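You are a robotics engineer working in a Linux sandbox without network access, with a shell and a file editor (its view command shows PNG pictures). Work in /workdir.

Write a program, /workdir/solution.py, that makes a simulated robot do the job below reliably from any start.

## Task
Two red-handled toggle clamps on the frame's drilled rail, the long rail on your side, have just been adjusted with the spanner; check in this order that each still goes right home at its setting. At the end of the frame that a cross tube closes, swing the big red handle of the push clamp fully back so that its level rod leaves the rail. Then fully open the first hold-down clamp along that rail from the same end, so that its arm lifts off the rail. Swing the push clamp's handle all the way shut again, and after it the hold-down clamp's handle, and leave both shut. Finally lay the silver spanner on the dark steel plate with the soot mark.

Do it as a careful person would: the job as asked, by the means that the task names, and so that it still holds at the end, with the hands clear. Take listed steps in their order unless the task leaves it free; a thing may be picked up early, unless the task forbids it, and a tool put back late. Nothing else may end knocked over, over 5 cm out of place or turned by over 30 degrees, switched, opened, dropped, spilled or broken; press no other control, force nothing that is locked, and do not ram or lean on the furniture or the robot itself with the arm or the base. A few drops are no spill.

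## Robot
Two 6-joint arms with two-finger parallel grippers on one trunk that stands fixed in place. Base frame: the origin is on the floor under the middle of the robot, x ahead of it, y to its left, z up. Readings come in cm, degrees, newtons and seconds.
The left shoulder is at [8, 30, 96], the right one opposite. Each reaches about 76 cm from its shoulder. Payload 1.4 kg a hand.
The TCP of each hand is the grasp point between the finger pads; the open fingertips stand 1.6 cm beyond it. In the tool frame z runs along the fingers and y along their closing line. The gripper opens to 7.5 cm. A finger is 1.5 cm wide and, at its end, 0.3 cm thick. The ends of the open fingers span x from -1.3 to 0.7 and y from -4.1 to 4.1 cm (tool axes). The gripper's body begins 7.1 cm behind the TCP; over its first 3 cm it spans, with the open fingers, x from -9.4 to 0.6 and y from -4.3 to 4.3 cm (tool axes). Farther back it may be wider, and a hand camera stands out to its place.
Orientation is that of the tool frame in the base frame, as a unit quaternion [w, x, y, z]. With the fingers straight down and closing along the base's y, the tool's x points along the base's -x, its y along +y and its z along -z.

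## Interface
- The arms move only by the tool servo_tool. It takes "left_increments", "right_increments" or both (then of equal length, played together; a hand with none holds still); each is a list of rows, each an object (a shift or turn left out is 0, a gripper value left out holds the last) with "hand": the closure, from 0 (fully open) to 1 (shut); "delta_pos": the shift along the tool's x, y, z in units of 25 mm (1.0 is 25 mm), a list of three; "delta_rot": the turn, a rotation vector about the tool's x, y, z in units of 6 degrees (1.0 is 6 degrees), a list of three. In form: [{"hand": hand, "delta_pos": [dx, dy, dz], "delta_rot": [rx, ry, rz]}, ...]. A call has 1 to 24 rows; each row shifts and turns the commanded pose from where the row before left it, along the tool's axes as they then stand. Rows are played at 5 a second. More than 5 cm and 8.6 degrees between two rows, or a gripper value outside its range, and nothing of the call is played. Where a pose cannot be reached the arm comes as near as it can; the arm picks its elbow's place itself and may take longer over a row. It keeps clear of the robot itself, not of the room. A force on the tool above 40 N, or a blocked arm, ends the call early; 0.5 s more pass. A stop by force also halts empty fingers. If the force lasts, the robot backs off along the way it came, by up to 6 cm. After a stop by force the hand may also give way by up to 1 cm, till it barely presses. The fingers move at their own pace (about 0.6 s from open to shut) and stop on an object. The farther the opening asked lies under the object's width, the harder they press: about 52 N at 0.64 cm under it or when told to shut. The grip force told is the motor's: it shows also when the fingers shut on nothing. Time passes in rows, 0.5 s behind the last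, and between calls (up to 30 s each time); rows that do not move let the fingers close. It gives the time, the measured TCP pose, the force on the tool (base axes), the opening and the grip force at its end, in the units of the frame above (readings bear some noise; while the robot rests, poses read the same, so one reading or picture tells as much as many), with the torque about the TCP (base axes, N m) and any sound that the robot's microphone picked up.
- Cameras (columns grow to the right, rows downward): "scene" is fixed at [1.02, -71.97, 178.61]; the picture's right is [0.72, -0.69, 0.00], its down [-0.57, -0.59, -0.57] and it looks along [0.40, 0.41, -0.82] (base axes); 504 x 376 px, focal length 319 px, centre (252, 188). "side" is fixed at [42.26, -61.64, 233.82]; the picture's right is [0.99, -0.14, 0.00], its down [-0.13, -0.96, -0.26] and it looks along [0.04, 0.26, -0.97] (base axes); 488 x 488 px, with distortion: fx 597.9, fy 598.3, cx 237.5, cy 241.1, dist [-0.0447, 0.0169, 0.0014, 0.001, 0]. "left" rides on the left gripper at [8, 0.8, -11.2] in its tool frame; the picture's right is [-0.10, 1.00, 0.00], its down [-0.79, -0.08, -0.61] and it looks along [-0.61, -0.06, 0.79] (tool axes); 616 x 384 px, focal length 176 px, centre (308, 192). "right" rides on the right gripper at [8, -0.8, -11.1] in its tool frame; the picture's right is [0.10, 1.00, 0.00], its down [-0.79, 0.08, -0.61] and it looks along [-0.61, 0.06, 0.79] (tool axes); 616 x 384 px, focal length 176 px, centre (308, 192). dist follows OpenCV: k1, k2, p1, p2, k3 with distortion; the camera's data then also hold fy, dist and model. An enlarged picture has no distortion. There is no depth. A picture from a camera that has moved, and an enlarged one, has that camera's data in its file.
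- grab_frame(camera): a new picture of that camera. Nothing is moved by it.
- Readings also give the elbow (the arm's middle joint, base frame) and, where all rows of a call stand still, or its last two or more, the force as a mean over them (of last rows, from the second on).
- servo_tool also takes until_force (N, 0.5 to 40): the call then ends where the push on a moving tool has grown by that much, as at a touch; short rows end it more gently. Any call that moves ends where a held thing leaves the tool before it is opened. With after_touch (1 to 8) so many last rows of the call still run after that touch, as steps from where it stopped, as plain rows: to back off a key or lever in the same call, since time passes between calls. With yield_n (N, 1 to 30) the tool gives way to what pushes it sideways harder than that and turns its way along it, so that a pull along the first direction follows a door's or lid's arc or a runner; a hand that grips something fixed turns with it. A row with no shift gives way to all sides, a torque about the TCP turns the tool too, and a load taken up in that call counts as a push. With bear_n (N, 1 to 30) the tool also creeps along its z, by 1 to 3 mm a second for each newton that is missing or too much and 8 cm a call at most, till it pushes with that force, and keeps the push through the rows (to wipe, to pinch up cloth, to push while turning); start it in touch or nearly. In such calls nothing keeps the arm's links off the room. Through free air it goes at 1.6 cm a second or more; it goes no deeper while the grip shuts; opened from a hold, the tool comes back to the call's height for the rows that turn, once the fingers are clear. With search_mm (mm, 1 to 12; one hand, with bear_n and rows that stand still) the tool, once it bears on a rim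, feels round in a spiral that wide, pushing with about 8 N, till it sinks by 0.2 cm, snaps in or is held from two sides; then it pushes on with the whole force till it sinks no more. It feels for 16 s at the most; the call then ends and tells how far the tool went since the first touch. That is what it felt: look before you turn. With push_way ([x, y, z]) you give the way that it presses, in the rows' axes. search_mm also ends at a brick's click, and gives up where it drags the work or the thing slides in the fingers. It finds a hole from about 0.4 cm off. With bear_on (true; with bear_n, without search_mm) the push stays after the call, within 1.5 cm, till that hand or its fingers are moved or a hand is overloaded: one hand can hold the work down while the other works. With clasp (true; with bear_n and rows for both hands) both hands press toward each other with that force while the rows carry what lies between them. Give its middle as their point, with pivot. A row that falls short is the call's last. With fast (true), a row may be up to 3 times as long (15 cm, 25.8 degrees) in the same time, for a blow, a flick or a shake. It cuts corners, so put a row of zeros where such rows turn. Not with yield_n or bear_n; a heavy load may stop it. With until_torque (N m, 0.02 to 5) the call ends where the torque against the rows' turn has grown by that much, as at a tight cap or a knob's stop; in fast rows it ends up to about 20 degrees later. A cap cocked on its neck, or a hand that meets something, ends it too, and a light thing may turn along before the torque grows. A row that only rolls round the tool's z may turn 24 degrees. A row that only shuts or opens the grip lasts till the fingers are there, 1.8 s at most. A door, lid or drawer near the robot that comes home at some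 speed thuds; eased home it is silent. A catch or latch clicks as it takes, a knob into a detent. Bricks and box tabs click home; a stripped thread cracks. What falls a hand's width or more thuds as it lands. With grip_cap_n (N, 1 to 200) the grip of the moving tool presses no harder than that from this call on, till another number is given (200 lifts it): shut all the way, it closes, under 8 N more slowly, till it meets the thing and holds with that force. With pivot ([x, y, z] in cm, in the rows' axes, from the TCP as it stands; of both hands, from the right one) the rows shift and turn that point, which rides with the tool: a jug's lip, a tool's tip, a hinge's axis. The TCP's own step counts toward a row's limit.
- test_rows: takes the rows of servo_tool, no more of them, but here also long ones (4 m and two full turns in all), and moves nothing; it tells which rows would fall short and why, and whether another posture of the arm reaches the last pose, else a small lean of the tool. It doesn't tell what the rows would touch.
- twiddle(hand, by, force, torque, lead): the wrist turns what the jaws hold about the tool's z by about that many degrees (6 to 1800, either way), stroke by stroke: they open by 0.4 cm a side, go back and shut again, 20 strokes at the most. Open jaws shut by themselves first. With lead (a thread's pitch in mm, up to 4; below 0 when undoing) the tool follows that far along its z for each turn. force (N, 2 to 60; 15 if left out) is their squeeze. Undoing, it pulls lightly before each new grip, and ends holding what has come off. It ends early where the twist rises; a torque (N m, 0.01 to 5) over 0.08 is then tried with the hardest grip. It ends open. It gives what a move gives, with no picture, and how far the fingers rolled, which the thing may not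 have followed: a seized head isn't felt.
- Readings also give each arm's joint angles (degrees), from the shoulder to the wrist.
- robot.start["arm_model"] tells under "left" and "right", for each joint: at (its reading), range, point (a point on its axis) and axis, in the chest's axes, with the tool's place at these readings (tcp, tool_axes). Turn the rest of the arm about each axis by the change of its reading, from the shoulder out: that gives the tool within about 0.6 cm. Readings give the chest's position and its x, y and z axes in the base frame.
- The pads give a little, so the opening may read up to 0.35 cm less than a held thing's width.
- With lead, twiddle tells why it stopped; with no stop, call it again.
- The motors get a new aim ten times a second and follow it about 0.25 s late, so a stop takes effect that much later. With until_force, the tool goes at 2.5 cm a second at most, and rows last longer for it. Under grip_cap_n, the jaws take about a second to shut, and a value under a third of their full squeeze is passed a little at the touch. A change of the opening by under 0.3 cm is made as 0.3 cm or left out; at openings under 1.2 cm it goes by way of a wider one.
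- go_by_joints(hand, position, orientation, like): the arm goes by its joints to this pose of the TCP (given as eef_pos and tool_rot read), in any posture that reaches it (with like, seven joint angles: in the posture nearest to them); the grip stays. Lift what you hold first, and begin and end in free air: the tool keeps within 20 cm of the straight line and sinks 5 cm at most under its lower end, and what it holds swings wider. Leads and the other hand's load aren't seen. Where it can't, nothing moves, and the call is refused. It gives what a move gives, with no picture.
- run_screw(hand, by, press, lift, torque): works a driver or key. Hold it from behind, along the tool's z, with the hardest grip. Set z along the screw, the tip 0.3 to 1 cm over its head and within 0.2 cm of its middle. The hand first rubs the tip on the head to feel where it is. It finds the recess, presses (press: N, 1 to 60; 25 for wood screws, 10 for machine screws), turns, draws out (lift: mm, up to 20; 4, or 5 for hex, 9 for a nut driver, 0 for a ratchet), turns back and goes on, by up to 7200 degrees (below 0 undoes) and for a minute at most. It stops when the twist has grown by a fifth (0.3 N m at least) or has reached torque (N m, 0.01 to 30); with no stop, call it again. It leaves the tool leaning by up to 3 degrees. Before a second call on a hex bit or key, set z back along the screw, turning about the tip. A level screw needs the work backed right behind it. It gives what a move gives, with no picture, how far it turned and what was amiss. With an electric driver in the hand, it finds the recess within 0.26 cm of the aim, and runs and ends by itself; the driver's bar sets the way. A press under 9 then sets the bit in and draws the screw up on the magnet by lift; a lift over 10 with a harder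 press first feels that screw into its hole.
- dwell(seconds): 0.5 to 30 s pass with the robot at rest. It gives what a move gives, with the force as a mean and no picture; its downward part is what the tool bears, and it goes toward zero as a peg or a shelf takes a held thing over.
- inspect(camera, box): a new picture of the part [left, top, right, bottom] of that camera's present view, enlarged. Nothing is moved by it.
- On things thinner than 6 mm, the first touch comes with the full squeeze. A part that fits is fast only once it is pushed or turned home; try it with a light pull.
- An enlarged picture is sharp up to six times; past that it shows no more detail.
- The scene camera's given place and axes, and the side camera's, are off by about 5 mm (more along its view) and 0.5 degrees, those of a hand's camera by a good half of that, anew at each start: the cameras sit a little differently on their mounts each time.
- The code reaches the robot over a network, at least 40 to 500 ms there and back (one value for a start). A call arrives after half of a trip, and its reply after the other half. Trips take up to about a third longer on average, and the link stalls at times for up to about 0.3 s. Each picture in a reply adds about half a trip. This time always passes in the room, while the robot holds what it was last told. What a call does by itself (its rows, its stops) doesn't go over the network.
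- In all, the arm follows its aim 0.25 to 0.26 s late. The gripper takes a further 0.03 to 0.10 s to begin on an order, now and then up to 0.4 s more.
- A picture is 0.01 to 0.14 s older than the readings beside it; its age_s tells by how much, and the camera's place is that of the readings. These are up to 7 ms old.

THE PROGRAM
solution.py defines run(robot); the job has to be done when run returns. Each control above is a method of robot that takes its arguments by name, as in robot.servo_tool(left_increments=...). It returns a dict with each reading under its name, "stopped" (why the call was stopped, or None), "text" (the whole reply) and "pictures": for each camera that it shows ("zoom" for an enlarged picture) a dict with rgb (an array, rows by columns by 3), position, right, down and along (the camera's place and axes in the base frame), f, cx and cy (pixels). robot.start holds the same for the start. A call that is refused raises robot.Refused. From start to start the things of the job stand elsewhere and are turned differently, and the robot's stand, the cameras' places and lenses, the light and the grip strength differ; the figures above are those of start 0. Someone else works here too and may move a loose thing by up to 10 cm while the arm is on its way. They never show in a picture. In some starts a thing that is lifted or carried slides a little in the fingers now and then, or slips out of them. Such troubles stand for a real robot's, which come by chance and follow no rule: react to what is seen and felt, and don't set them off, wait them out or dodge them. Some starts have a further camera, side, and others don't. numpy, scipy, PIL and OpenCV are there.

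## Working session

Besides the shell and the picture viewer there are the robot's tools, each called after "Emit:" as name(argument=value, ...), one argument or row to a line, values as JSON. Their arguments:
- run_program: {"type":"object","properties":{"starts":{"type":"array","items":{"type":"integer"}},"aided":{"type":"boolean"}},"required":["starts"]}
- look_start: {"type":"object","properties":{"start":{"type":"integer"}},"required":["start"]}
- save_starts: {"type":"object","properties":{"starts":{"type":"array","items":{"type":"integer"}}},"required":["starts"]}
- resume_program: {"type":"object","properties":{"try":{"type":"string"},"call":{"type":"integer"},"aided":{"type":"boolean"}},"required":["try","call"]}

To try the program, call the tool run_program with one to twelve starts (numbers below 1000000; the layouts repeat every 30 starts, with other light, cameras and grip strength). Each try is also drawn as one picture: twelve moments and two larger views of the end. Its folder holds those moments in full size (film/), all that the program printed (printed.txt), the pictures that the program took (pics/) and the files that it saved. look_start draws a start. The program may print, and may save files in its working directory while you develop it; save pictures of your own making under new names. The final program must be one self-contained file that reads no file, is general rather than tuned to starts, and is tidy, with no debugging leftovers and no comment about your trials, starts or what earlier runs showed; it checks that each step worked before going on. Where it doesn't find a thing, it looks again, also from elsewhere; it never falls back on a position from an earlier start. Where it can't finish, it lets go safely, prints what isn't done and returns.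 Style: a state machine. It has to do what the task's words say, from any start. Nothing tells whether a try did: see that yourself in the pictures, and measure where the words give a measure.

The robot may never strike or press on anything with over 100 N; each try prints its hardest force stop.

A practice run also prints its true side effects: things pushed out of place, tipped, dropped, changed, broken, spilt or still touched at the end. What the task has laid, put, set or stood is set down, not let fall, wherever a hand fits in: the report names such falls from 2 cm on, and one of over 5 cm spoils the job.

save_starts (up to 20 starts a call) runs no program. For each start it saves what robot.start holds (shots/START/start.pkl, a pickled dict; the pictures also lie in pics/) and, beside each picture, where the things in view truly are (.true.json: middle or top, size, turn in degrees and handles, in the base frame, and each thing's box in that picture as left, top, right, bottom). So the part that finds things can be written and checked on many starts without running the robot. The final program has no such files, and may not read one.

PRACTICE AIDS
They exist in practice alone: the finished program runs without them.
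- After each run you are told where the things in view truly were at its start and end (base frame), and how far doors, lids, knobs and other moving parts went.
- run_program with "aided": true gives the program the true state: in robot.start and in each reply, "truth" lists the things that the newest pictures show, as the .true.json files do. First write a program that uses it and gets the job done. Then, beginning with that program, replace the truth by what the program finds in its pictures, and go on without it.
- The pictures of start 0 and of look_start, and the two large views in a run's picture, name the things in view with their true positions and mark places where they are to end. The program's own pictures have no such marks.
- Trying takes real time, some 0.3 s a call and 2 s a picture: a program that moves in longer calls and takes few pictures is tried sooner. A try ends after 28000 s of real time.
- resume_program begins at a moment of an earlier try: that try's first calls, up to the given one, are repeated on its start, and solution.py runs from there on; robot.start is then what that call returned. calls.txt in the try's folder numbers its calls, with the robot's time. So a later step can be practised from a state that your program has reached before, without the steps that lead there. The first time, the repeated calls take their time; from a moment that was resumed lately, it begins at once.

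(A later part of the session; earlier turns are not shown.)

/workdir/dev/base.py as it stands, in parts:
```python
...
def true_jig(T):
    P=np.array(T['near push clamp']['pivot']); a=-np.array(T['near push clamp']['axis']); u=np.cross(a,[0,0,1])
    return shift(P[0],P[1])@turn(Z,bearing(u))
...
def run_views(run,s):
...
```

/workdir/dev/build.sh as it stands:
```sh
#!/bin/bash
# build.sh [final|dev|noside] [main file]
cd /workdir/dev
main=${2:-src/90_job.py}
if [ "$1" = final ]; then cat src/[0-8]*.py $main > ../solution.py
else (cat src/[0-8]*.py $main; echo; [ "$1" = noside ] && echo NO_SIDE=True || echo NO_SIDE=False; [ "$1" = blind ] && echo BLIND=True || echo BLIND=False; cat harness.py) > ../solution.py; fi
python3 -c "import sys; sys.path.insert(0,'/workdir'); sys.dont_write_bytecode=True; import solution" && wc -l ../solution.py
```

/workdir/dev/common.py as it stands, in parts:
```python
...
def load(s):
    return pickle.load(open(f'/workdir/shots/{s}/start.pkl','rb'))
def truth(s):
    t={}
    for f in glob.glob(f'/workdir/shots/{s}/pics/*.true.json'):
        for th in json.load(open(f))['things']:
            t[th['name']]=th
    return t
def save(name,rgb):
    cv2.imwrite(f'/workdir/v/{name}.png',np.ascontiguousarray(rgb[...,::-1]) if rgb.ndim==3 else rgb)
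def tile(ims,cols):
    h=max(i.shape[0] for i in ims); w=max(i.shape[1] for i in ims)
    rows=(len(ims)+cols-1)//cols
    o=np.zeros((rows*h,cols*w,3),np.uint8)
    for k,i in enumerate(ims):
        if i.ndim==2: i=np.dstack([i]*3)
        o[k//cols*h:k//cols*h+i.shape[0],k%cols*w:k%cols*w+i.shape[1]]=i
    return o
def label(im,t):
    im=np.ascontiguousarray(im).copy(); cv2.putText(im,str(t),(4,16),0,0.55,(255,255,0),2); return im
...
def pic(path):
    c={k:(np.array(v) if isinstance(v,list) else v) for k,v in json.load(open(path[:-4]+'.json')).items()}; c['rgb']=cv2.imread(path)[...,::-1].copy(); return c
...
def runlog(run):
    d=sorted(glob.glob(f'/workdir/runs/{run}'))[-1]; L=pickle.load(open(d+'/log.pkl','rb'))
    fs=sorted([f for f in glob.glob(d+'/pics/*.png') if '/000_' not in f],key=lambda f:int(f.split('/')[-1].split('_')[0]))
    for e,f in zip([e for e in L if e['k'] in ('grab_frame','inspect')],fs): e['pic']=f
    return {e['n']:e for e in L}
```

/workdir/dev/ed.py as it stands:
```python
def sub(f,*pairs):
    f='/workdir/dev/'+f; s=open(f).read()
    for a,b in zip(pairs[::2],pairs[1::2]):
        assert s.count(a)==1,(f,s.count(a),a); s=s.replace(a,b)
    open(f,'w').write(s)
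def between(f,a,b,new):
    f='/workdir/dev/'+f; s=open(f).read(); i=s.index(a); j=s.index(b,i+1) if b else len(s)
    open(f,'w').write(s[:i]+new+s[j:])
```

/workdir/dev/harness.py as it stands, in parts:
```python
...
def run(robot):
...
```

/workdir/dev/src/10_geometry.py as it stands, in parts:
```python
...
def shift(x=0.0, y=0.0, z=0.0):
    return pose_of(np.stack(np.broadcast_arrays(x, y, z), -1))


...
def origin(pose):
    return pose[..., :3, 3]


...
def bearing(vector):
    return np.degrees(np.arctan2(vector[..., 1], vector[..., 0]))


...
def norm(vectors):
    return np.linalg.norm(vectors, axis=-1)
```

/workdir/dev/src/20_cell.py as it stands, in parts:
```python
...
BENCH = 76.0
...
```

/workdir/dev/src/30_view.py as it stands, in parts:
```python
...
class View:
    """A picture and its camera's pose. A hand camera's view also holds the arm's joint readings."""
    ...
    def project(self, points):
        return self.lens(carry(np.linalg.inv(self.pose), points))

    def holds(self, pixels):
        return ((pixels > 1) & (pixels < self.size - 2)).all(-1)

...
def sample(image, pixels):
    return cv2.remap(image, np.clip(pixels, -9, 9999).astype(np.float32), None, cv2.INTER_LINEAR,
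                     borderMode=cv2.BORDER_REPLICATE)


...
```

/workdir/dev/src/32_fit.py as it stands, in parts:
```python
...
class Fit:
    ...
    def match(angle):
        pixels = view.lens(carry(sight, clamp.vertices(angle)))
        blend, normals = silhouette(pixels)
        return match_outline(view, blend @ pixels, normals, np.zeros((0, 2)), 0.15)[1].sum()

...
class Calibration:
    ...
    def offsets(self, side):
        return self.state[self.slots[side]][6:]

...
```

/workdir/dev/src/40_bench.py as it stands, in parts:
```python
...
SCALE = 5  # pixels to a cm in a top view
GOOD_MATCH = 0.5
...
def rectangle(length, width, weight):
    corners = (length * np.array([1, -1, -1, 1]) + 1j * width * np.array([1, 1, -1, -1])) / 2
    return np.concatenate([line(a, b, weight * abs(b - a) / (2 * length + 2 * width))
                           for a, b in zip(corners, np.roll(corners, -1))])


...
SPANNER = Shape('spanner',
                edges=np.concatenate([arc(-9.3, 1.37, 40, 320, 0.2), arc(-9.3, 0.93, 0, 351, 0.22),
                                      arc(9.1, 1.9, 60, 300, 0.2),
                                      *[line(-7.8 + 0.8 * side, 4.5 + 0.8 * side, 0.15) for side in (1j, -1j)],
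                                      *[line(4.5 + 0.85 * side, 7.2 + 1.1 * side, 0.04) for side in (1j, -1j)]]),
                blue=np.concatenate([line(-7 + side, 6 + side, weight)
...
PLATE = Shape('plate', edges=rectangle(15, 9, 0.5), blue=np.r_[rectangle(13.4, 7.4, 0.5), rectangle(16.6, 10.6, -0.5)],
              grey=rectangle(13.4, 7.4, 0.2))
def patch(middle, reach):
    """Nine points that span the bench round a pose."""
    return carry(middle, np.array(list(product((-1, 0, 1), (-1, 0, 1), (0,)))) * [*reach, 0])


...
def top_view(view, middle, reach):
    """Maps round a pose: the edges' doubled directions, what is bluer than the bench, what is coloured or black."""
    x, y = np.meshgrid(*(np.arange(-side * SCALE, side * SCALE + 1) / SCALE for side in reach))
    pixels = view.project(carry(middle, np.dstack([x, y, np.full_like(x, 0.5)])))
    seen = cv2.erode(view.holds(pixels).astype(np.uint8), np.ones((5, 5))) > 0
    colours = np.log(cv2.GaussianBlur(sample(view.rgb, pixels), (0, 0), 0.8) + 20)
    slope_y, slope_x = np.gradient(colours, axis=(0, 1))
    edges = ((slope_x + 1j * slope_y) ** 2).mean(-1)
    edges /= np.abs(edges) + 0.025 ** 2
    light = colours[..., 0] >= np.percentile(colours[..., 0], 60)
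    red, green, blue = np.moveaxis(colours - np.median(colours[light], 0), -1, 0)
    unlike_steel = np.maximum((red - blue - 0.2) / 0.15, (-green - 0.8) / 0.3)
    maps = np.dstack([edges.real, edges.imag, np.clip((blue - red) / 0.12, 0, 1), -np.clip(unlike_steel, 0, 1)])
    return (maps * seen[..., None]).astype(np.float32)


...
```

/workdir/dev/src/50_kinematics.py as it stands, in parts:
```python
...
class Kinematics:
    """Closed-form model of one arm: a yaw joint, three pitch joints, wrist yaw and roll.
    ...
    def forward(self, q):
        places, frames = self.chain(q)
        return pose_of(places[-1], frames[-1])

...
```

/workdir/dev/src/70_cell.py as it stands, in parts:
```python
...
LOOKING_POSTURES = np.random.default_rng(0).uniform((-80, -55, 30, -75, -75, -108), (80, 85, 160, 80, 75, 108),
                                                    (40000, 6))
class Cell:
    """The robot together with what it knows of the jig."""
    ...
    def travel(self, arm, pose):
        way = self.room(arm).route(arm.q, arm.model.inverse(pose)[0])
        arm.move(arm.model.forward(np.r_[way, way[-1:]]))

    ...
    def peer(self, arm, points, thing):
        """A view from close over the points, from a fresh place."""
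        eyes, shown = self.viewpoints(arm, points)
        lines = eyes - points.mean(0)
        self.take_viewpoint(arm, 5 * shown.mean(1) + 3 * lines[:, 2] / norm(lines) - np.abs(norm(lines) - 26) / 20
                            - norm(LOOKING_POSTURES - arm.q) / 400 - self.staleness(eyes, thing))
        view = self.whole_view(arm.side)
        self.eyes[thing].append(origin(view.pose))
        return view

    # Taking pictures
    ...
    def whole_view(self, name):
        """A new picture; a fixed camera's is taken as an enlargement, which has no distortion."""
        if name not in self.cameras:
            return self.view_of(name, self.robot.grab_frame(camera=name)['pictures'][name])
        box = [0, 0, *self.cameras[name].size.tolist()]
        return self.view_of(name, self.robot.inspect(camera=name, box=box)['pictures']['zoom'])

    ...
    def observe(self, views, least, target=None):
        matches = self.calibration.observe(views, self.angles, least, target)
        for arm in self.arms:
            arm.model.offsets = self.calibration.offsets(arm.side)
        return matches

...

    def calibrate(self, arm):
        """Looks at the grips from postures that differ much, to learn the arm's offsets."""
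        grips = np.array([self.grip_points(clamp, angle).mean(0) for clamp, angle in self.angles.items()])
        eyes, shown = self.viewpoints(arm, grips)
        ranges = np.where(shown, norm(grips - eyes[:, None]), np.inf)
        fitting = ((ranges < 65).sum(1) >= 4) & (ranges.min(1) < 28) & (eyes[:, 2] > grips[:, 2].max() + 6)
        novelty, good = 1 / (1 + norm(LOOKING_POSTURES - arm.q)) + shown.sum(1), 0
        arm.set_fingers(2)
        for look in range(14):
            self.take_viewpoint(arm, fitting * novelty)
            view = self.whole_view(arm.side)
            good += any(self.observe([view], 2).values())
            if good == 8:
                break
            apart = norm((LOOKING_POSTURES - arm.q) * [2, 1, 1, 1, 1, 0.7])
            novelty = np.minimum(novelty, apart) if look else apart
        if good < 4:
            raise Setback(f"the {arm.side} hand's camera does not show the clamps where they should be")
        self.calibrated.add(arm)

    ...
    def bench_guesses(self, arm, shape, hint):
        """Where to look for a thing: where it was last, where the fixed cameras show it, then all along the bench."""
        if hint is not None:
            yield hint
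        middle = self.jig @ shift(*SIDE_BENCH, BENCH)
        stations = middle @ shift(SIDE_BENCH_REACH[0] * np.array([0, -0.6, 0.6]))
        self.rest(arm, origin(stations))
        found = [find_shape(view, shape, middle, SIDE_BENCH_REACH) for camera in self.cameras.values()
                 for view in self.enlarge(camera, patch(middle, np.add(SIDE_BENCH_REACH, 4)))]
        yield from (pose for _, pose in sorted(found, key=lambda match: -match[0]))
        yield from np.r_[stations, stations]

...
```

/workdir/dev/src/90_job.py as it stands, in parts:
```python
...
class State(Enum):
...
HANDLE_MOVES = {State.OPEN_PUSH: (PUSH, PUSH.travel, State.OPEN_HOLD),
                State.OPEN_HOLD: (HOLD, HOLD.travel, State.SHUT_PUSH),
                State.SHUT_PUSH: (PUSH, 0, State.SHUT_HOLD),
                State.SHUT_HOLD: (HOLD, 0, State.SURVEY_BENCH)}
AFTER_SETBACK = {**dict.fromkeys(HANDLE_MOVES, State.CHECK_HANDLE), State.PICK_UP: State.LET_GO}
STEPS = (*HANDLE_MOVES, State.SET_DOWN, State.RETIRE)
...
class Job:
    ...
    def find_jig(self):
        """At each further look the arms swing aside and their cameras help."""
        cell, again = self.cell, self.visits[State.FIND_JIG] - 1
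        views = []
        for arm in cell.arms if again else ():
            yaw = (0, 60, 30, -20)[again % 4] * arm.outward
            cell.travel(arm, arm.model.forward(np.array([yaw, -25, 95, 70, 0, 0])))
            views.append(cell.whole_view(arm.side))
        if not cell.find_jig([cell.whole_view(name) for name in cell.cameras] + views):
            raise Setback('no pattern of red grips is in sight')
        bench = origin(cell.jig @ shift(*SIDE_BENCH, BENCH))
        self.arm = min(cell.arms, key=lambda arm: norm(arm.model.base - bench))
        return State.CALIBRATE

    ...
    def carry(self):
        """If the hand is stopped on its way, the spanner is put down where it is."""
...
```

```bash
cd /workdir/dev; cat base.py common.py pp.py ed.py; cat tm.py; ls /workdir/runs/023_start35 /workdir/runs/023_start35/pics | head -40
```

```text
from common import *
import time,sys
for f in sorted(glob.glob('/workdir/dev/src/[1-8]*.py')): exec(compile(open(f).read(),f,'exec'))
np.set_printoptions(precision=2,suppress=True,linewidth=200)
def true_jig(T):
    P=np.array(T['near push clamp']['pivot']); a=-np.array(T['near push clamp']['axis']); u=np.cross(a,[0,0,1])
    return shift(P[0],P[1])@turn(Z,bearing(u))
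def pose_from(st,side):
    return pose_of(st[side+'_eef_pos'],Rotation.from_quat(np.roll(st[side+'_tool_rot'],-1)).as_matrix())
def run_views(run,s):
    L=runlog(run); K={k:Kinematics(load(s%30),k) for k in ('right','left')}; out=[]
    for e in L.values():
        if 'pic' in e:
            n=e['kw']['camera']; v=View(n,pic(e['pic']),K[n].inverse(pose_from(e['read'],n))[0] if n in K else None)
            v.e=e; v.angles=dict.fromkeys(CLAMPS,0.); 
            for c,k in ((PUSH,'near push clamp'),(HOLD,'drilled rail near clamp')): v.angles[c]=(e['T'].get(k) or {}).get('now',0)
            out.append(v)
    return out,K
import pickle, json, glob, numpy as np, cv2
def load(s):
    return pickle.load(open(f'/workdir/shots/{s}/start.pkl','rb'))
def truth(s):
    t={}
    for f in glob.glob(f'/workdir/shots/{s}/pics/*.true.json'):
        for th in json.load(open(f))['things']:
            t[th['name']]=th
    return t
def save(name,rgb):
    cv2.imwrite(f'/workdir/v/{name}.png',np.ascontiguousarray(rgb[...,::-1]) if rgb.ndim==3 else rgb)
def tile(ims,cols):
    h=max(i.shape[0] for i in ims); w=max(i.shape[1] for i in ims)
    rows=(len(ims)+cols-1)//cols
    o=np.zeros((rows*h,cols*w,3),np.uint8)
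    for k,i in enumerate(ims):
        if i.ndim==2: i=np.dstack([i]*3)
        o[k//cols*h:k//cols*h+i.shape[0],k%cols*w:k%cols*w+i.shape[1]]=i
    return o
def label(im,t):
    im=np.ascontiguousarray(im).copy(); cv2.putText(im,str(t),(4,16),0,0.55,(255,255,0),2); return im
def project(c,p):
    d=np.asarray(p,float)-c['position']; z=d@np.array(c['along']); x=d@np.array(c['right'])/z; y=d@np.array(c['down'])/z
    if 'dist' in c:
        k1,k2,p1,p2,k3=c['dist']; r=x*x+y*y; g=1+k1*r+k2*r*r+k3*r**3
        x,y=x*g+2*p1*x*y+p2*(r+2*x*x),y*g+p1*(r+2*y*y)+2*p2*x*y
    return np.stack([c['cx']+c['f']*x,c['cy']+c.get('fy',c['f'])*y],-1)
def pic(path):
    c={k:(np.array(v) if isinstance(v,list) else v) for k,v in json.load(open(path[:-4]+'.json')).items()}; c['rgb']=cv2.imread(path)[...,::-1].copy(); return c
def rect(c,o,a,b,ra,rb,s,grid=None):
    A,B=np.meshgrid(np.arange(ra[0],ra[1],1/s),np.arange(rb[1],rb[0],-1/s))
    uv=project(c,np.array(o)+A[...,None]*np.array(a)+B[...,None]*np.array(b)).astype(np.float32)-0.5
    im=cv2.remap(c['rgb'],uv[...,0],uv[...,1],cv2.INTER_CUBIC)
    if grid:
        ov=im.copy()
        for x in np.arange(np.ceil(ra[0]/grid)*grid,ra[1],grid):
            X=int((x-ra[0])*s); cv2.line(ov,(X,0),(X,im.shape[0]),(0,255,255),1); cv2.putText(im,f'{x:g}',(X+1,10),0,0.35,(255,255,0)); cv2.putText(ov,f'{x:g}',(X+1,10),0,0.35,(255,255,0))
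        for y in np.arange(np.ceil(rb[0]/grid)*grid,rb[1],grid):
            Y=int((rb[1]-y)*s); cv2.line(ov,(0,Y),(im.shape[1],Y),(0,255,255),1); cv2.putText(im,f'{y:g}',(0,Y-1),0,0.35,(255,255,0)); cv2.putText(ov,f'{y:g}',(0,Y-1),0,0.35,(255,255,0))
        im=cv2.addWeighted(im,0.75,ov,0.25,0)
    return im
def runlog(run):
    d=sorted(glob.glob(f'/workdir/runs/{run}'))[-1]; L=pickle.load(open(d+'/log.pkl','rb'))
    fs=sorted([f for f in glob.glob(d+'/pics/*.png') if '/000_' not in f],key=lambda f:int(f.split('/')[-1].split('_')[0]))
    for e,f in zip([e for e in L if e['k'] in ('grab_frame','inspect')],fs): e['pic']=f
    return {e['n']:e for e in L}
from common import *
import sys
L=runlog(sys.argv[1]); cols=int(sys.argv[2]); sc=float(sys.argv[3])
save('p',tile([label(cv2.resize(cv2.imread(L[int(n)]['pic'])[...,::-1],None,fx=sc,fy=sc,interpolation=cv2.INTER_AREA),n) for n in sys.argv[4:]],cols))
def sub(f,*pairs):
    f='/workdir/dev/'+f; s=open(f).read()
    for a,b in zip(pairs[::2],pairs[1::2]):
        assert s.count(a)==1,(f,s.count(a),a); s=s.replace(a,b)
    open(f,'w').write(s)
def between(f,a,b,new):
    f='/workdir/dev/'+f; s=open(f).read(); i=s.index(a); j=s.index(b,i+1) if b else len(s)
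    open(f,'w').write(s[:i]+new+s[j:])
from base import *
from multiprocessing import Pool
class R:
    def __init__(s,st): s.start=st
def P(t,z): return shift(*t['centre'][:2],z)@turn(Z,t['yaw'])
T0=truth(0); J0=true_jig(T0)
OB=[(np.linalg.inv(J0)@P(dict(centre=c,yaw=y),76),s) for c,y,s in (((13,-53),30,(7.2,3.2)),((10,-63.5),0,(9.9,5.2)),((2,-54),-160,(9.9,5.2)),((32,-71),0,(31.9,3.5)),((45,-71),0,(5.8,10.1)),((59,-71),-3,(14,4)))]
def free(J,pts,extra=[]):
    for p,s in [(J@p,s) for p,s in OB]+extra:
        l=carry(np.linalg.inv(p),pts)[:,:2]
        if (np.abs(l)<np.array(s)/2+1.5).all(1).any(): return False
    return True
def job(a):
    s,k,what=a; rng=np.random.default_rng(s*100+k); T=truth(s); J=true_jig(T)
    c=Cell(R(load(s))); c.calibration=Calibration(J,[],{}); c.arms[1].joints=np.array([30,-35,110,45,0,0.]); room=c.room(c.arms[0])
    for _ in range(500):
        sp,pl=P(T['spanner'],76),P(T['wide test plate'],76)
        d=pose_of(rng.uniform(4,10)*about(Z,rng.uniform(0,360))[:,0]); r=turn(Z,rng.uniform(-25,25))
        if what=='sp': sp=d@sp@r
        if what=='pl': pl=d@pl@r
        if what=='no': break
        if origin(np.linalg.inv(J)@(sp if what=="sp" else pl))[1]<BENCH_EDGE-3 and free(J,carry(sp,np.linspace((-10,0,0),(10,0,0),21)),[(pl,(15,9))]) and (what=='sp' or free(J,patch(pl,(6.5,3.5)))): break
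    try:
        TP=TransferPlanner(room,pl,[]); t=TP.next_transfer(sp); cost=t.cost; two=norm(origin(t.way[-1]-pl))>5; u=TP.onto_plate(t.way[-1]) if two else t
        clr=room.clearance(room.model.inverse(t.way@t.grip)[0],True).min(); short=norm(origin(u.way[-1]-pl)[:2])
    except Setback: cost,two,clr,short=9,0,0,0
    return s,cost,two,clr,short,*origin(sp)[:2],bearing(sp[:3,0]),*origin(pl)[:2]
if __name__=='__main__':
  for what,n in [a.split(':') for a in sys.argv[1:]]:
    A=np.array(Pool(2).map(job,[(s,k,what) for s in range(30) for k in range(int(n))]),float); np.save(f'tm_{what}.npy',A)
    print(what,len(A),'fail',(A[:,1]==9).sum(),'two',A[:,2].sum(),'clr<1.2',((A[:,3]<1.2)&(A[:,1]<9)).sum(),'short',np.bincount(A[:,4].round().astype(int)))
    print(A[(A[:,3]<1.2)|(A[:,4]>1.5)].round(1)[:40])
/workdir/runs/023_start35:
calls.txt
film
film.png
log.pkl
pics
printed.txt
solution.py

/workdir/runs/023_start35/pics:
000_left.json
000_left.png
000_right.json
000_right.png
000_scene.json
000_scene.png
000_side.json
000_side.png
001_zoom.json
001_zoom.png
002_zoom.json
002_zoom.png
014_zoom.json
014_zoom.png
015_zoom.json
015_zoom.png
018_right.json
018_right.png
020_left.json
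020_left.png
021_zoom.json
021_zoom.png
023_zoom.json
023_zoom.png
027_left.json
027_left.png
029_left.json
029_left.png
032_left.json
032_left.png
```

```bash
cd /workdir/dev; python3 pp.py 023_start30 2 0.8 247 248 251 252
```

```text
(no output)
```

View /workdir/v/p.png

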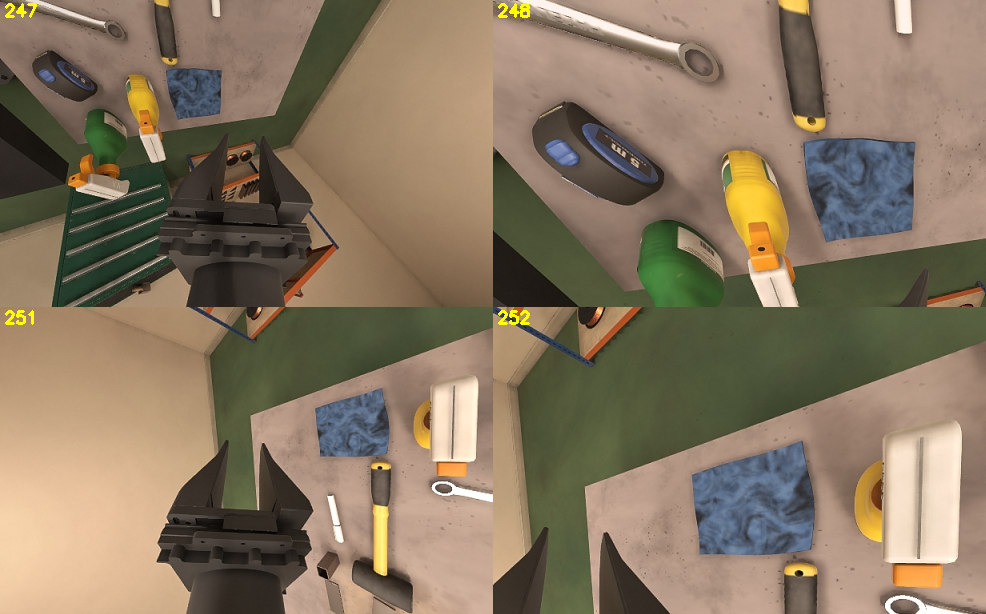

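```bash
cd /workdir/dev; cat th.py; grep -v "^ *$" /workdir/runs/023_start35/printed.txt | cut -c1-200 | head; python3 - <<'E'
from base import *
L=runlog('023_start35')
print([(n,e['k'],e['kw'].get('camera')) for n,e in L.items() if n<32 and 'pic' in e])
E
python3 pp.py 023_start35 2 0.8 18 20 27 29
```

```text
from base import *
from multiprocessing import Pool
cv2.setNumThreads(1)
D=pickle.load(open('det.pkl','rb'))
def crop(v,p,r=(13,6),s=8):
    x,y=np.meshgrid(np.arange(-r[0]*s,r[0]*s)/s,np.arange(-r[1]*s,r[1]*s)/s)
    return sample(v.rgb,v.project(carry(p,np.dstack([x,y,x*0+.5])))).astype(np.uint8)
def job(a):
    run,e,k=a; sh=SPANNER if k=='sp' else PLATE; L,W=(12,2.6) if k=='sp' else (8.5,5.5)
    v=View(e['name'],pic(e['pic']),np.zeros(6) if e['name']=='right' else None); v.pose=e['pose']
    mid=e['jig']@shift(*SIDE_BENCH,BENCH)
    spine=v.project(patch(e[k],(L-1,W-1))); vis=v.holds(spine).all()
    t,p=find_shape(v,sh,e[k],(5,5),range(-9,10,3)); ct=crop(v,p)
    if not vis: p=e[k]
    m=np.zeros(v.rgb.shape[:2],np.uint8); cv2.fillConvexPoly(m,np.clip(v.project(carry(p,np.array([(L,W,.5),(L,-W,.5),(-L,-W,.5),(-L,W,.5)]))),-3000,3000).astype(np.int32),1)
    if v.holds(spine).any(): v.rgb=cv2.inpaint(v.rgb.astype(np.uint8),m,3,cv2.INPAINT_TELEA).astype(np.float32)
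    f,p=find_shape(v,sh,mid,SIDE_BENCH_REACH,range(0,360 if k=='sp' else 180,6))
    return dict(run=run,n=e['n'],name=e['name'],k=k,vis=vis,t=t,f=f,ct=ct,cf=crop(v,p))
A=[(r,e,k) for r,L in D.items() for e in L if e['k']=='inspect' for k in('sp','pl')]
R=Pool(2).map(job,A); pickle.dump(R,open('th.pkl','wb')); ims=[]
for k in('sp','pl'):
  for name in('right','scene','side'):
    Q=[r for r in R if r['name']==name and r['k']==k]; T=sorted([r for r in Q if r['vis']],key=lambda r:r['t']); F=sorted(Q,key=lambda r:-r['f'])
    print(k,name,len(T),np.array([r['t'] for r in T[:8]]),np.array([r['f'] for r in F[:8]]),np.mean([r['t']>r['f'] for r in T]).round(2))
    ims+=[label(r['ct'],f"{name[:2]} {r['run'][9:]} {r['t']:.2f}") for r in T[:3]]+[label(r['cf'],f"F {r['run'][9:]} {r['f']:.2f}") for r in F[:3]]
save('g',tile(ims,6))
While finding the clamps: no pattern of red grips is in sight
While calibrating the cameras: the left hand's camera does not show the clamps where they should be
While calibrating the cameras: the left hand's camera does not show the clamps where they should be
While calibrating the cameras: the left hand's camera does not show the clamps where they should be
While calibrating the cameras: the left hand's camera does not show the clamps where they should be
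While calibrating the cameras: the left hand's camera does not show the clamps where they should be
While calibrating the cameras: the left hand's camera does not show the clamps where they should be
While calibrating the cameras: the left hand's camera does not show the clamps where they should be
While calibrating the cameras: the left hand's camera does not show the clamps where they should be
While calibrating the cameras: the left hand's camera does not show the clamps where they should be
[(1, 'inspect', 'scene'), (2, 'inspect', 'side'), (11, 'inspect', 'scene'), (12, 'inspect', 'side'), (14, 'grab_frame', 'right'), (16, 'grab_frame', 'left'), (17, 'inspect', 'scene'), (18, 'inspect', 'side'), (21, 'grab_frame', 'left'), (23, 'grab_frame', 'left'), (25, 'grab_frame', 'left'), (28, 'grab_frame', 'left'), (30, 'grab_frame', 'left')]Traceback (most recent call last):
  File "/workdir/dev/pp.py", line 4, in <module>
    save('p',tile([label(cv2.resize(cv2.imread(L[int(n)]['pic'])[...,::-1],None,fx=sc,fy=sc,interpolation=cv2.INTER_AREA),n) for n in sys.argv[4:]],cols))
                                               ~~~~~~~~~^^^^^^^
KeyError: 'pic'
```

View /workdir/v/p.png

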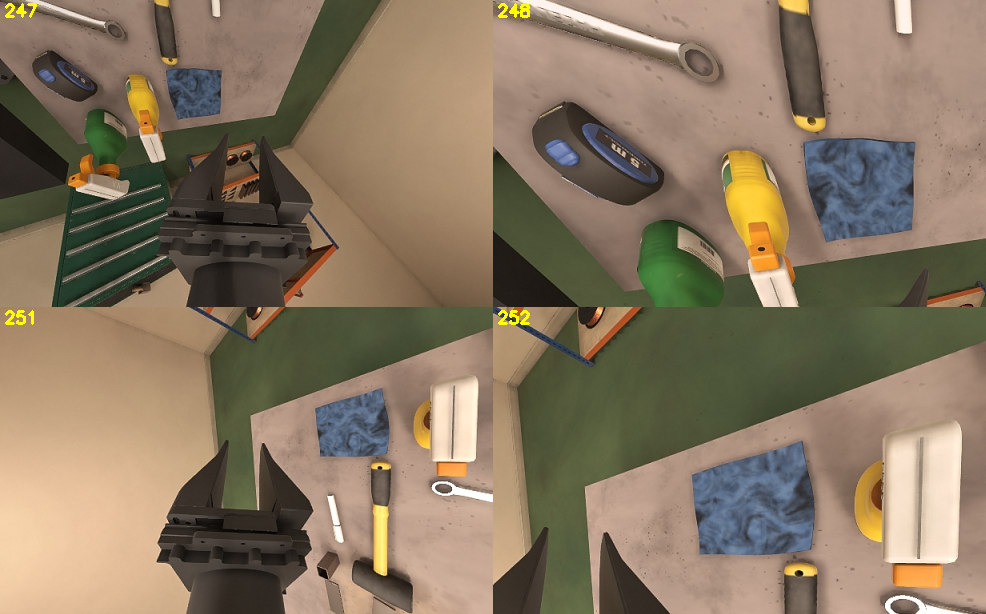

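```bash
cd /workdir/dev; python3 - <<'E'
from base import *
ims=[]
for r in ('023_start35','023_start47','023_start30','023_start51'):
    L=runlog(r); s=int(r[9:])
    print(r,origin(true_jig(truth(s%30))),bearing(true_jig(truth(s%30))[:3,0]))
    for e in [e for e in L.values() if e['k']=='grab_frame'][:(8 if s==30 else 4 if s==51 else 2)]:
        ims.append(label(cv2.resize(cv2.imread(e['pic'])[...,::-1],None,fx=.6,fy=.6,interpolation=cv2.INTER_AREA),f"{s} {e['n']} {e['kw']['camera']}"))
save('p',tile(ims,4))
E
```

```text
023_start35 [57.1  4.   0. ] 45.0
023_start47 [ 48.2 -27.6   0. ] 0.0
023_start30 [ 58.2 -32.6   0. ] 0.0
023_start51 [64.2  4.   0. ] 45.0
```

View /workdir/v/p.png

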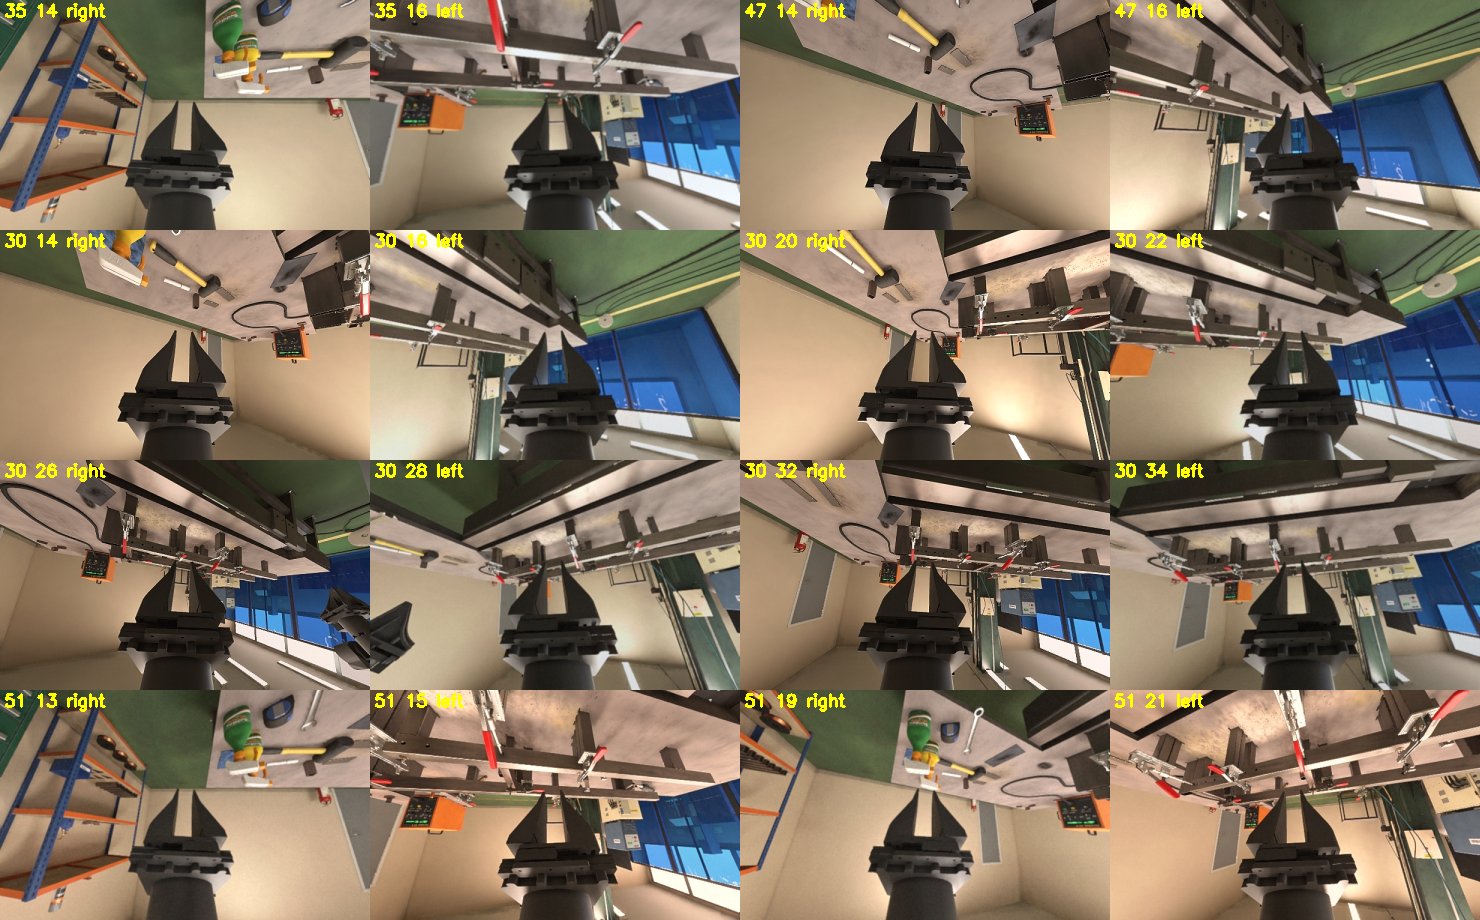

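```bash
cd /workdir/dev; cat > tc.py <<'E'
from base import *
from multiprocessing import Pool
import os
cv2.setNumThreads(1)
class R:
    def __init__(s,st): s.start=st
def job(run):
    s=int(run.split('start')[1]); V,K=run_views(run,s)
    st=load(s%30); st['pictures'].setdefault('side',st['pictures']['scene'])
    c=Cell(R(st)); J=true_jig(truth(s%30))
    H=[v for v in V if v.joints is not None]
    if run.startswith('023'):
        c.find_jig(H[:2]); 
        if not c.calibration: return run,'none'
        return run,origin(np.linalg.inv(J)@c.jig)
    c.find_jig([v for v in V[:4] if v.name=='scene'][-1:])
    M=[]
    for v in H:
        if v.e['k']!='grab_frame' or sum(m.any() for m in M)==8: break
        M.append(np.array(list(c.observe([v],2).values())))
    return run,len(M),np.max(M,0),(np.array(M)>.5).sum(0)
runs=[os.path.basename(r) for p in sys.argv[1:] for r in sorted(glob.glob(f'/workdir/runs/{p}_*'))]
for r in Pool(2).map(job,runs): print(*r)
E
python3 tc.py 023 022 020 019 018 017 2>&1 | tail -50
```

```text
023_start30 none
023_start35 [ 0.34 52.6   0.  ]
023_start47 [73.48 54.99  0.  ]
023_start51 none
022_start18 8 [0.84 0.87 0.85 0.91 0.93 0.91 0.71] [5 8 8 3 5 3 5]
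022_start21 8 [0.73 0.91 0.85 0.91 0.96 0.63 0.44] [5 8 8 5 6 5 0]
022_start24 8 [0.79 0.92 0.91 0.83 0.95 0.88 0.79] [6 7 8 5 8 5 4]
022_start25 8 [0.92 0.95 0.92 0.89 0.93 0.79 0.79] [4 8 8 3 6 5 2]
022_start26 8 [0.81 0.94 0.93 0.87 0.93 0.8  0.6 ] [6 8 7 2 8 7 3]
022_start5 8 [0.94 0.94 0.86 0.76 0.96 0.89 0.84] [2 8 8 3 8 6 2]
020_start17 8 [0.97 0.88 0.91 0.77 0.96 0.81 0.83] [3 8 8 3 6 4 3]
020_start18 8 [0.81 0.83 0.84 0.9  0.93 0.88 0.7 ] [4 8 8 3 5 2 4]
020_start19 8 [0.79 0.89 0.89 0.91 0.94 0.87 0.7 ] [6 8 8 2 7 5 6]
020_start20 8 [0.88 0.86 0.91 0.87 0.94 0.71 0.59] [1 6 8 6 8 3 2]
020_start22 8 [0.9  0.88 0.89 0.89 0.97 0.91 0.71] [3 7 8 4 6 7 2]
020_start23 8 [0.89 0.95 0.87 0.89 0.91 0.88 0.88] [3 8 8 5 6 6 3]
020_start24 8 [0.82 0.92 0.91 0.8  0.97 0.81 0.76] [5 7 8 5 8 5 4]
020_start27 9 [0.82 0.94 0.8  0.32 0.81 0.78 0.73] [5 8 8 0 8 3 2]
019_start1 8 [0.87 0.96 0.92 0.85 0.76 0.87 0.9 ] [2 7 8 4 6 8 2]
019_start10 8 [0.84 0.91 0.92 0.88 0.81 0.89 0.76] [2 8 8 8 2 7 2]
019_start13 8 [0.8  0.9  0.86 0.76 0.96 0.92 0.84] [3 8 8 4 5 5 3]
019_start16 8 [0.86 0.95 0.93 0.77 0.96 0.9  0.63] [3 6 8 4 8 5 2]
019_start2 8 [0.83 0.95 0.87 0.84 0.77 0.9  0.8 ] [2 7 8 5 5 7 2]
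019_start4 8 [0.91 0.94 0.95 0.83 0.97 0.85 0.45] [3 7 8 4 8 4 0]
019_start6 8 [0.93 0.93 0.91 0.78 0.89 0.94 0.55] [1 8 8 5 3 6 1]
019_start9 8 [0.8  0.86 0.88 0.9  0.66 0.84 0.93] [4 6 7 4 6 5 4]
018_start14 8 [0.96 0.94 0.92 0.84 0.94 0.84 0.79] [3 8 8 6 7 6 4]
018_start15 8 [0.74 0.9  0.9  0.77 0.93 0.84 0.85] [4 8 8 5 7 6 4]
018_start21 8 [0.71 0.84 0.85 0.92 0.97 0.69 0.35] [2 8 8 7 8 2 0]
018_start25 8 [0.92 0.95 0.91 0.86 0.92 0.84 0.75] [3 8 8 4 6 6 1]
018_start5 8 [0.94 0.93 0.86 0.78 0.96 0.91 0.79] [3 8 8 5 8 5 3]
018_start7 8 [0.97 0.93 0.87 0.76 0.97 0.85 0.89] [2 8 8 3 8 4 3]
017_start0 8 [0.92 0.92 0.95 0.8  0.91 0.92 0.61] [2 8 8 4 4 6 2]
017_start11 8 [0.98 0.93 0.87 0.78 0.87 0.91 0.46] [6 8 5 1 6 5 0]
017_start12 8 [0.92 0.85 0.86 0.86 0.95 0.88 0.79] [6 8 8 2 7 4 6]
017_start21 8 [0.71 0.67 0.86 0.91 0.97 0.62 0.29] [8 8 8 1 8 4 0]
017_start26 8 [0.82 0.66 0.93 0.88 0.8  0.83 0.62] [8 8 3 5 8 3 6]
017_start28 8 [0.78 0.91 0.88 0.81 0.81 0.88 0.66] [2 7 8 3 7 7 2]
017_start29 8 [0.91 0.95 0.91 0.91 0.91 0.92 0.84] [3 8 8 7 4 8 3]
017_start5 8 [0.91 0.   0.86 0.64 0.9  0.   0.46] [8 0 8 8 8 0 0]
```

```bash
cd /workdir/dev; cat > tb.py <<'E'
from base import *
D=pickle.load(open('det.pkl','rb'))
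def blue(v,middle,pts):
    reach=(25,25)
    x, y = np.meshgrid(*(np.arange(-side * SCALE, side * SCALE + 1) / SCALE for side in reach))
    pixels = v.project(carry(middle, np.dstack([x, y, np.full_like(x, 0.5)])))
    colours = np.log(cv2.GaussianBlur(sample(v.rgb, pixels), (0, 0), 0.8) + 20)
    light = colours[..., 0] >= np.percentile(colours[..., 0], 60)
    r,g,b=np.moveaxis(colours - np.median(colours[light], 0), -1, 0)
    p=np.round(pts*SCALE)+125*(1+1j)
    return np.percentile((b-r)[p.imag.astype(int),p.real.astype(int)],[20,50,80])
for k,sh,ext in(('pl',PLATE,(8,5)),('sp',SPANNER,(8,1))):
  O=[]
  for run,L in D.items():
    for e in L:
        if e['k']!='inspect': continue
        v=View(e['name'],pic(e['pic']),None); v.pose=e['pose']
        if v.holds(v.project(patch(e[k],ext))).all(): O.append(blue(v,e[k],sh.grey[:,0]))
  print(k,len(O)); print(np.percentile(O,[0,5,50,95,100],axis=0))
for run,n,p in(('023_start30',252,(4.5,-81.2)),('023_start30',248,(3.5,-81)),('023_start51',266,(58.5,-68.5))):
    v=View('right',pic(runlog(run)[n]['pic'])); print(blue(v,shift(*p,BENCH),rectangle(4,4,1)[:,0]))
E
python3 tb.py
```

```text
pl 135
[[-0.39  0.02  0.12]
 [-0.04  0.03  0.15]
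 [ 0.08  0.15  0.17]
 [ 0.16  0.18  0.19]
 [ 0.17  0.19  0.2 ]]
sp 127
[[-0.12 -0.08 -0.01]
 [-0.11 -0.03  0.  ]
 [ 0.02  0.06  0.09]
 [ 0.12  0.17  0.19]
 [ 0.16  0.18  0.25]]
[0.57 0.59 0.61]
[0.56 0.59 0.61]
[0.58 0.6  0.61]
```

```bash
cd /workdir/dev; python3 - <<'E'
from ed import *
sub('src/40_bench.py',
"np.maximum((red - blue - 0.2) / 0.15, (-green - 0.8) / 0.3)","np.maximum((np.abs(blue - red - 0.07) - 0.27) / 0.15, (-green - 0.8) / 0.3)")
sub('src/70_cell.py',
"        yield from (pose for _, pose in sorted(found, key=lambda match: -match[0]))",
"        yield from (pose for score, pose in sorted(found, key=lambda match: -match[0]) if score > 0.4 * GOOD_MATCH)",
"""        novelty, good = 1 / (1 + norm(LOOKING_POSTURES - arm.q)) + shown.sum(1), 0
""","""        novelty, good, confirmed = 1 / (1 + norm(LOOKING_POSTURES - arm.q)) + shown.sum(1), 0, set()
""",
"""            view = self.whole_view(arm.side)
            good += any(self.observe([view], 2).values())
            if good == 8:
""","""            matches = self.observe([self.whole_view(arm.side)], 2)
            good += any(matches.values())
            confirmed |= {clamp for clamp, match in matches.items() if match > 0.5}
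            if good >= 8 and len(confirmed) >= 5:
""",
"        if good < 4:\n","        if good < 4 or len(confirmed) < 5:\n",
'''        """Looks at the grips from postures that differ much, to learn the arm's offsets."""
''','''        """Looks at the grips from postures that differ much, to learn the arm's offsets.

        The jig's far half is much like its near one, so it takes five grips to be sure which is which.
        """
''',
"""    def calibrate(self, arm):
""","""    def forget_jig(self):
        self.calibration, self.calibrated = None, set()
        for arm in self.arms:
            arm.model.offsets = np.zeros(6)

    def calibrate(self, arm):
""")
between('src/90_job.py','''        """At each further look the arms swing''',"        if not cell.find_jig(",
'''        """If the fixed cameras did not suffice, the hands' cameras sweep the room as well, each time from higher up."""
        cell, again, views = self.cell, self.visits[State.FIND_JIG] - 1, []
        if again:
            cell.forget_jig()
            for arm, yaw in product(cell.arms, (-25, 0, 25, 50)):
                cell.travel(arm, arm.model.forward(np.array([yaw * arm.outward, -again, 72 - 3 * again, 75, 0, 0])))
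                views.append(cell.whole_view(arm.side))
''')
sub('src/90_job.py',"AFTER_SETBACK = {**dict.fromkeys(HANDLE_MOVES, State.CHECK_HANDLE), State.PICK_UP: State.LET_GO}",
"AFTER_SETBACK = {State.CALIBRATE: State.FIND_JIG, State.PICK_UP: State.LET_GO,\n                 **dict.fromkeys(HANDLE_MOVES, State.CHECK_HANDLE)}")
E
python3 - <<'E'
from base import *
K=Kinematics(load(0),'right'); print(K.ranges)
for a in (1,4,8):
    p=K.forward(np.array([0,-a,72-3*a,75,0,0.])); print(origin(p),origin(p@shift(8,0,-11)))
E
./build.sh blind
```

```text
[[-147.    -87.     21.77  -87.    -87.   -117.  ]
 [ 172.    117.    174.     87.     87.    117.  ]]
[ 38.97 -30.01 115.3 ] [ 25.96 -30.01 119.27]
[ 38.37 -30.01 121.92] [ 24.82 -30.01 123.1 ]
[ 35.41 -30.01 130.62] [ 22.06 -30.01 128.02]
1498 ../solution.py
```

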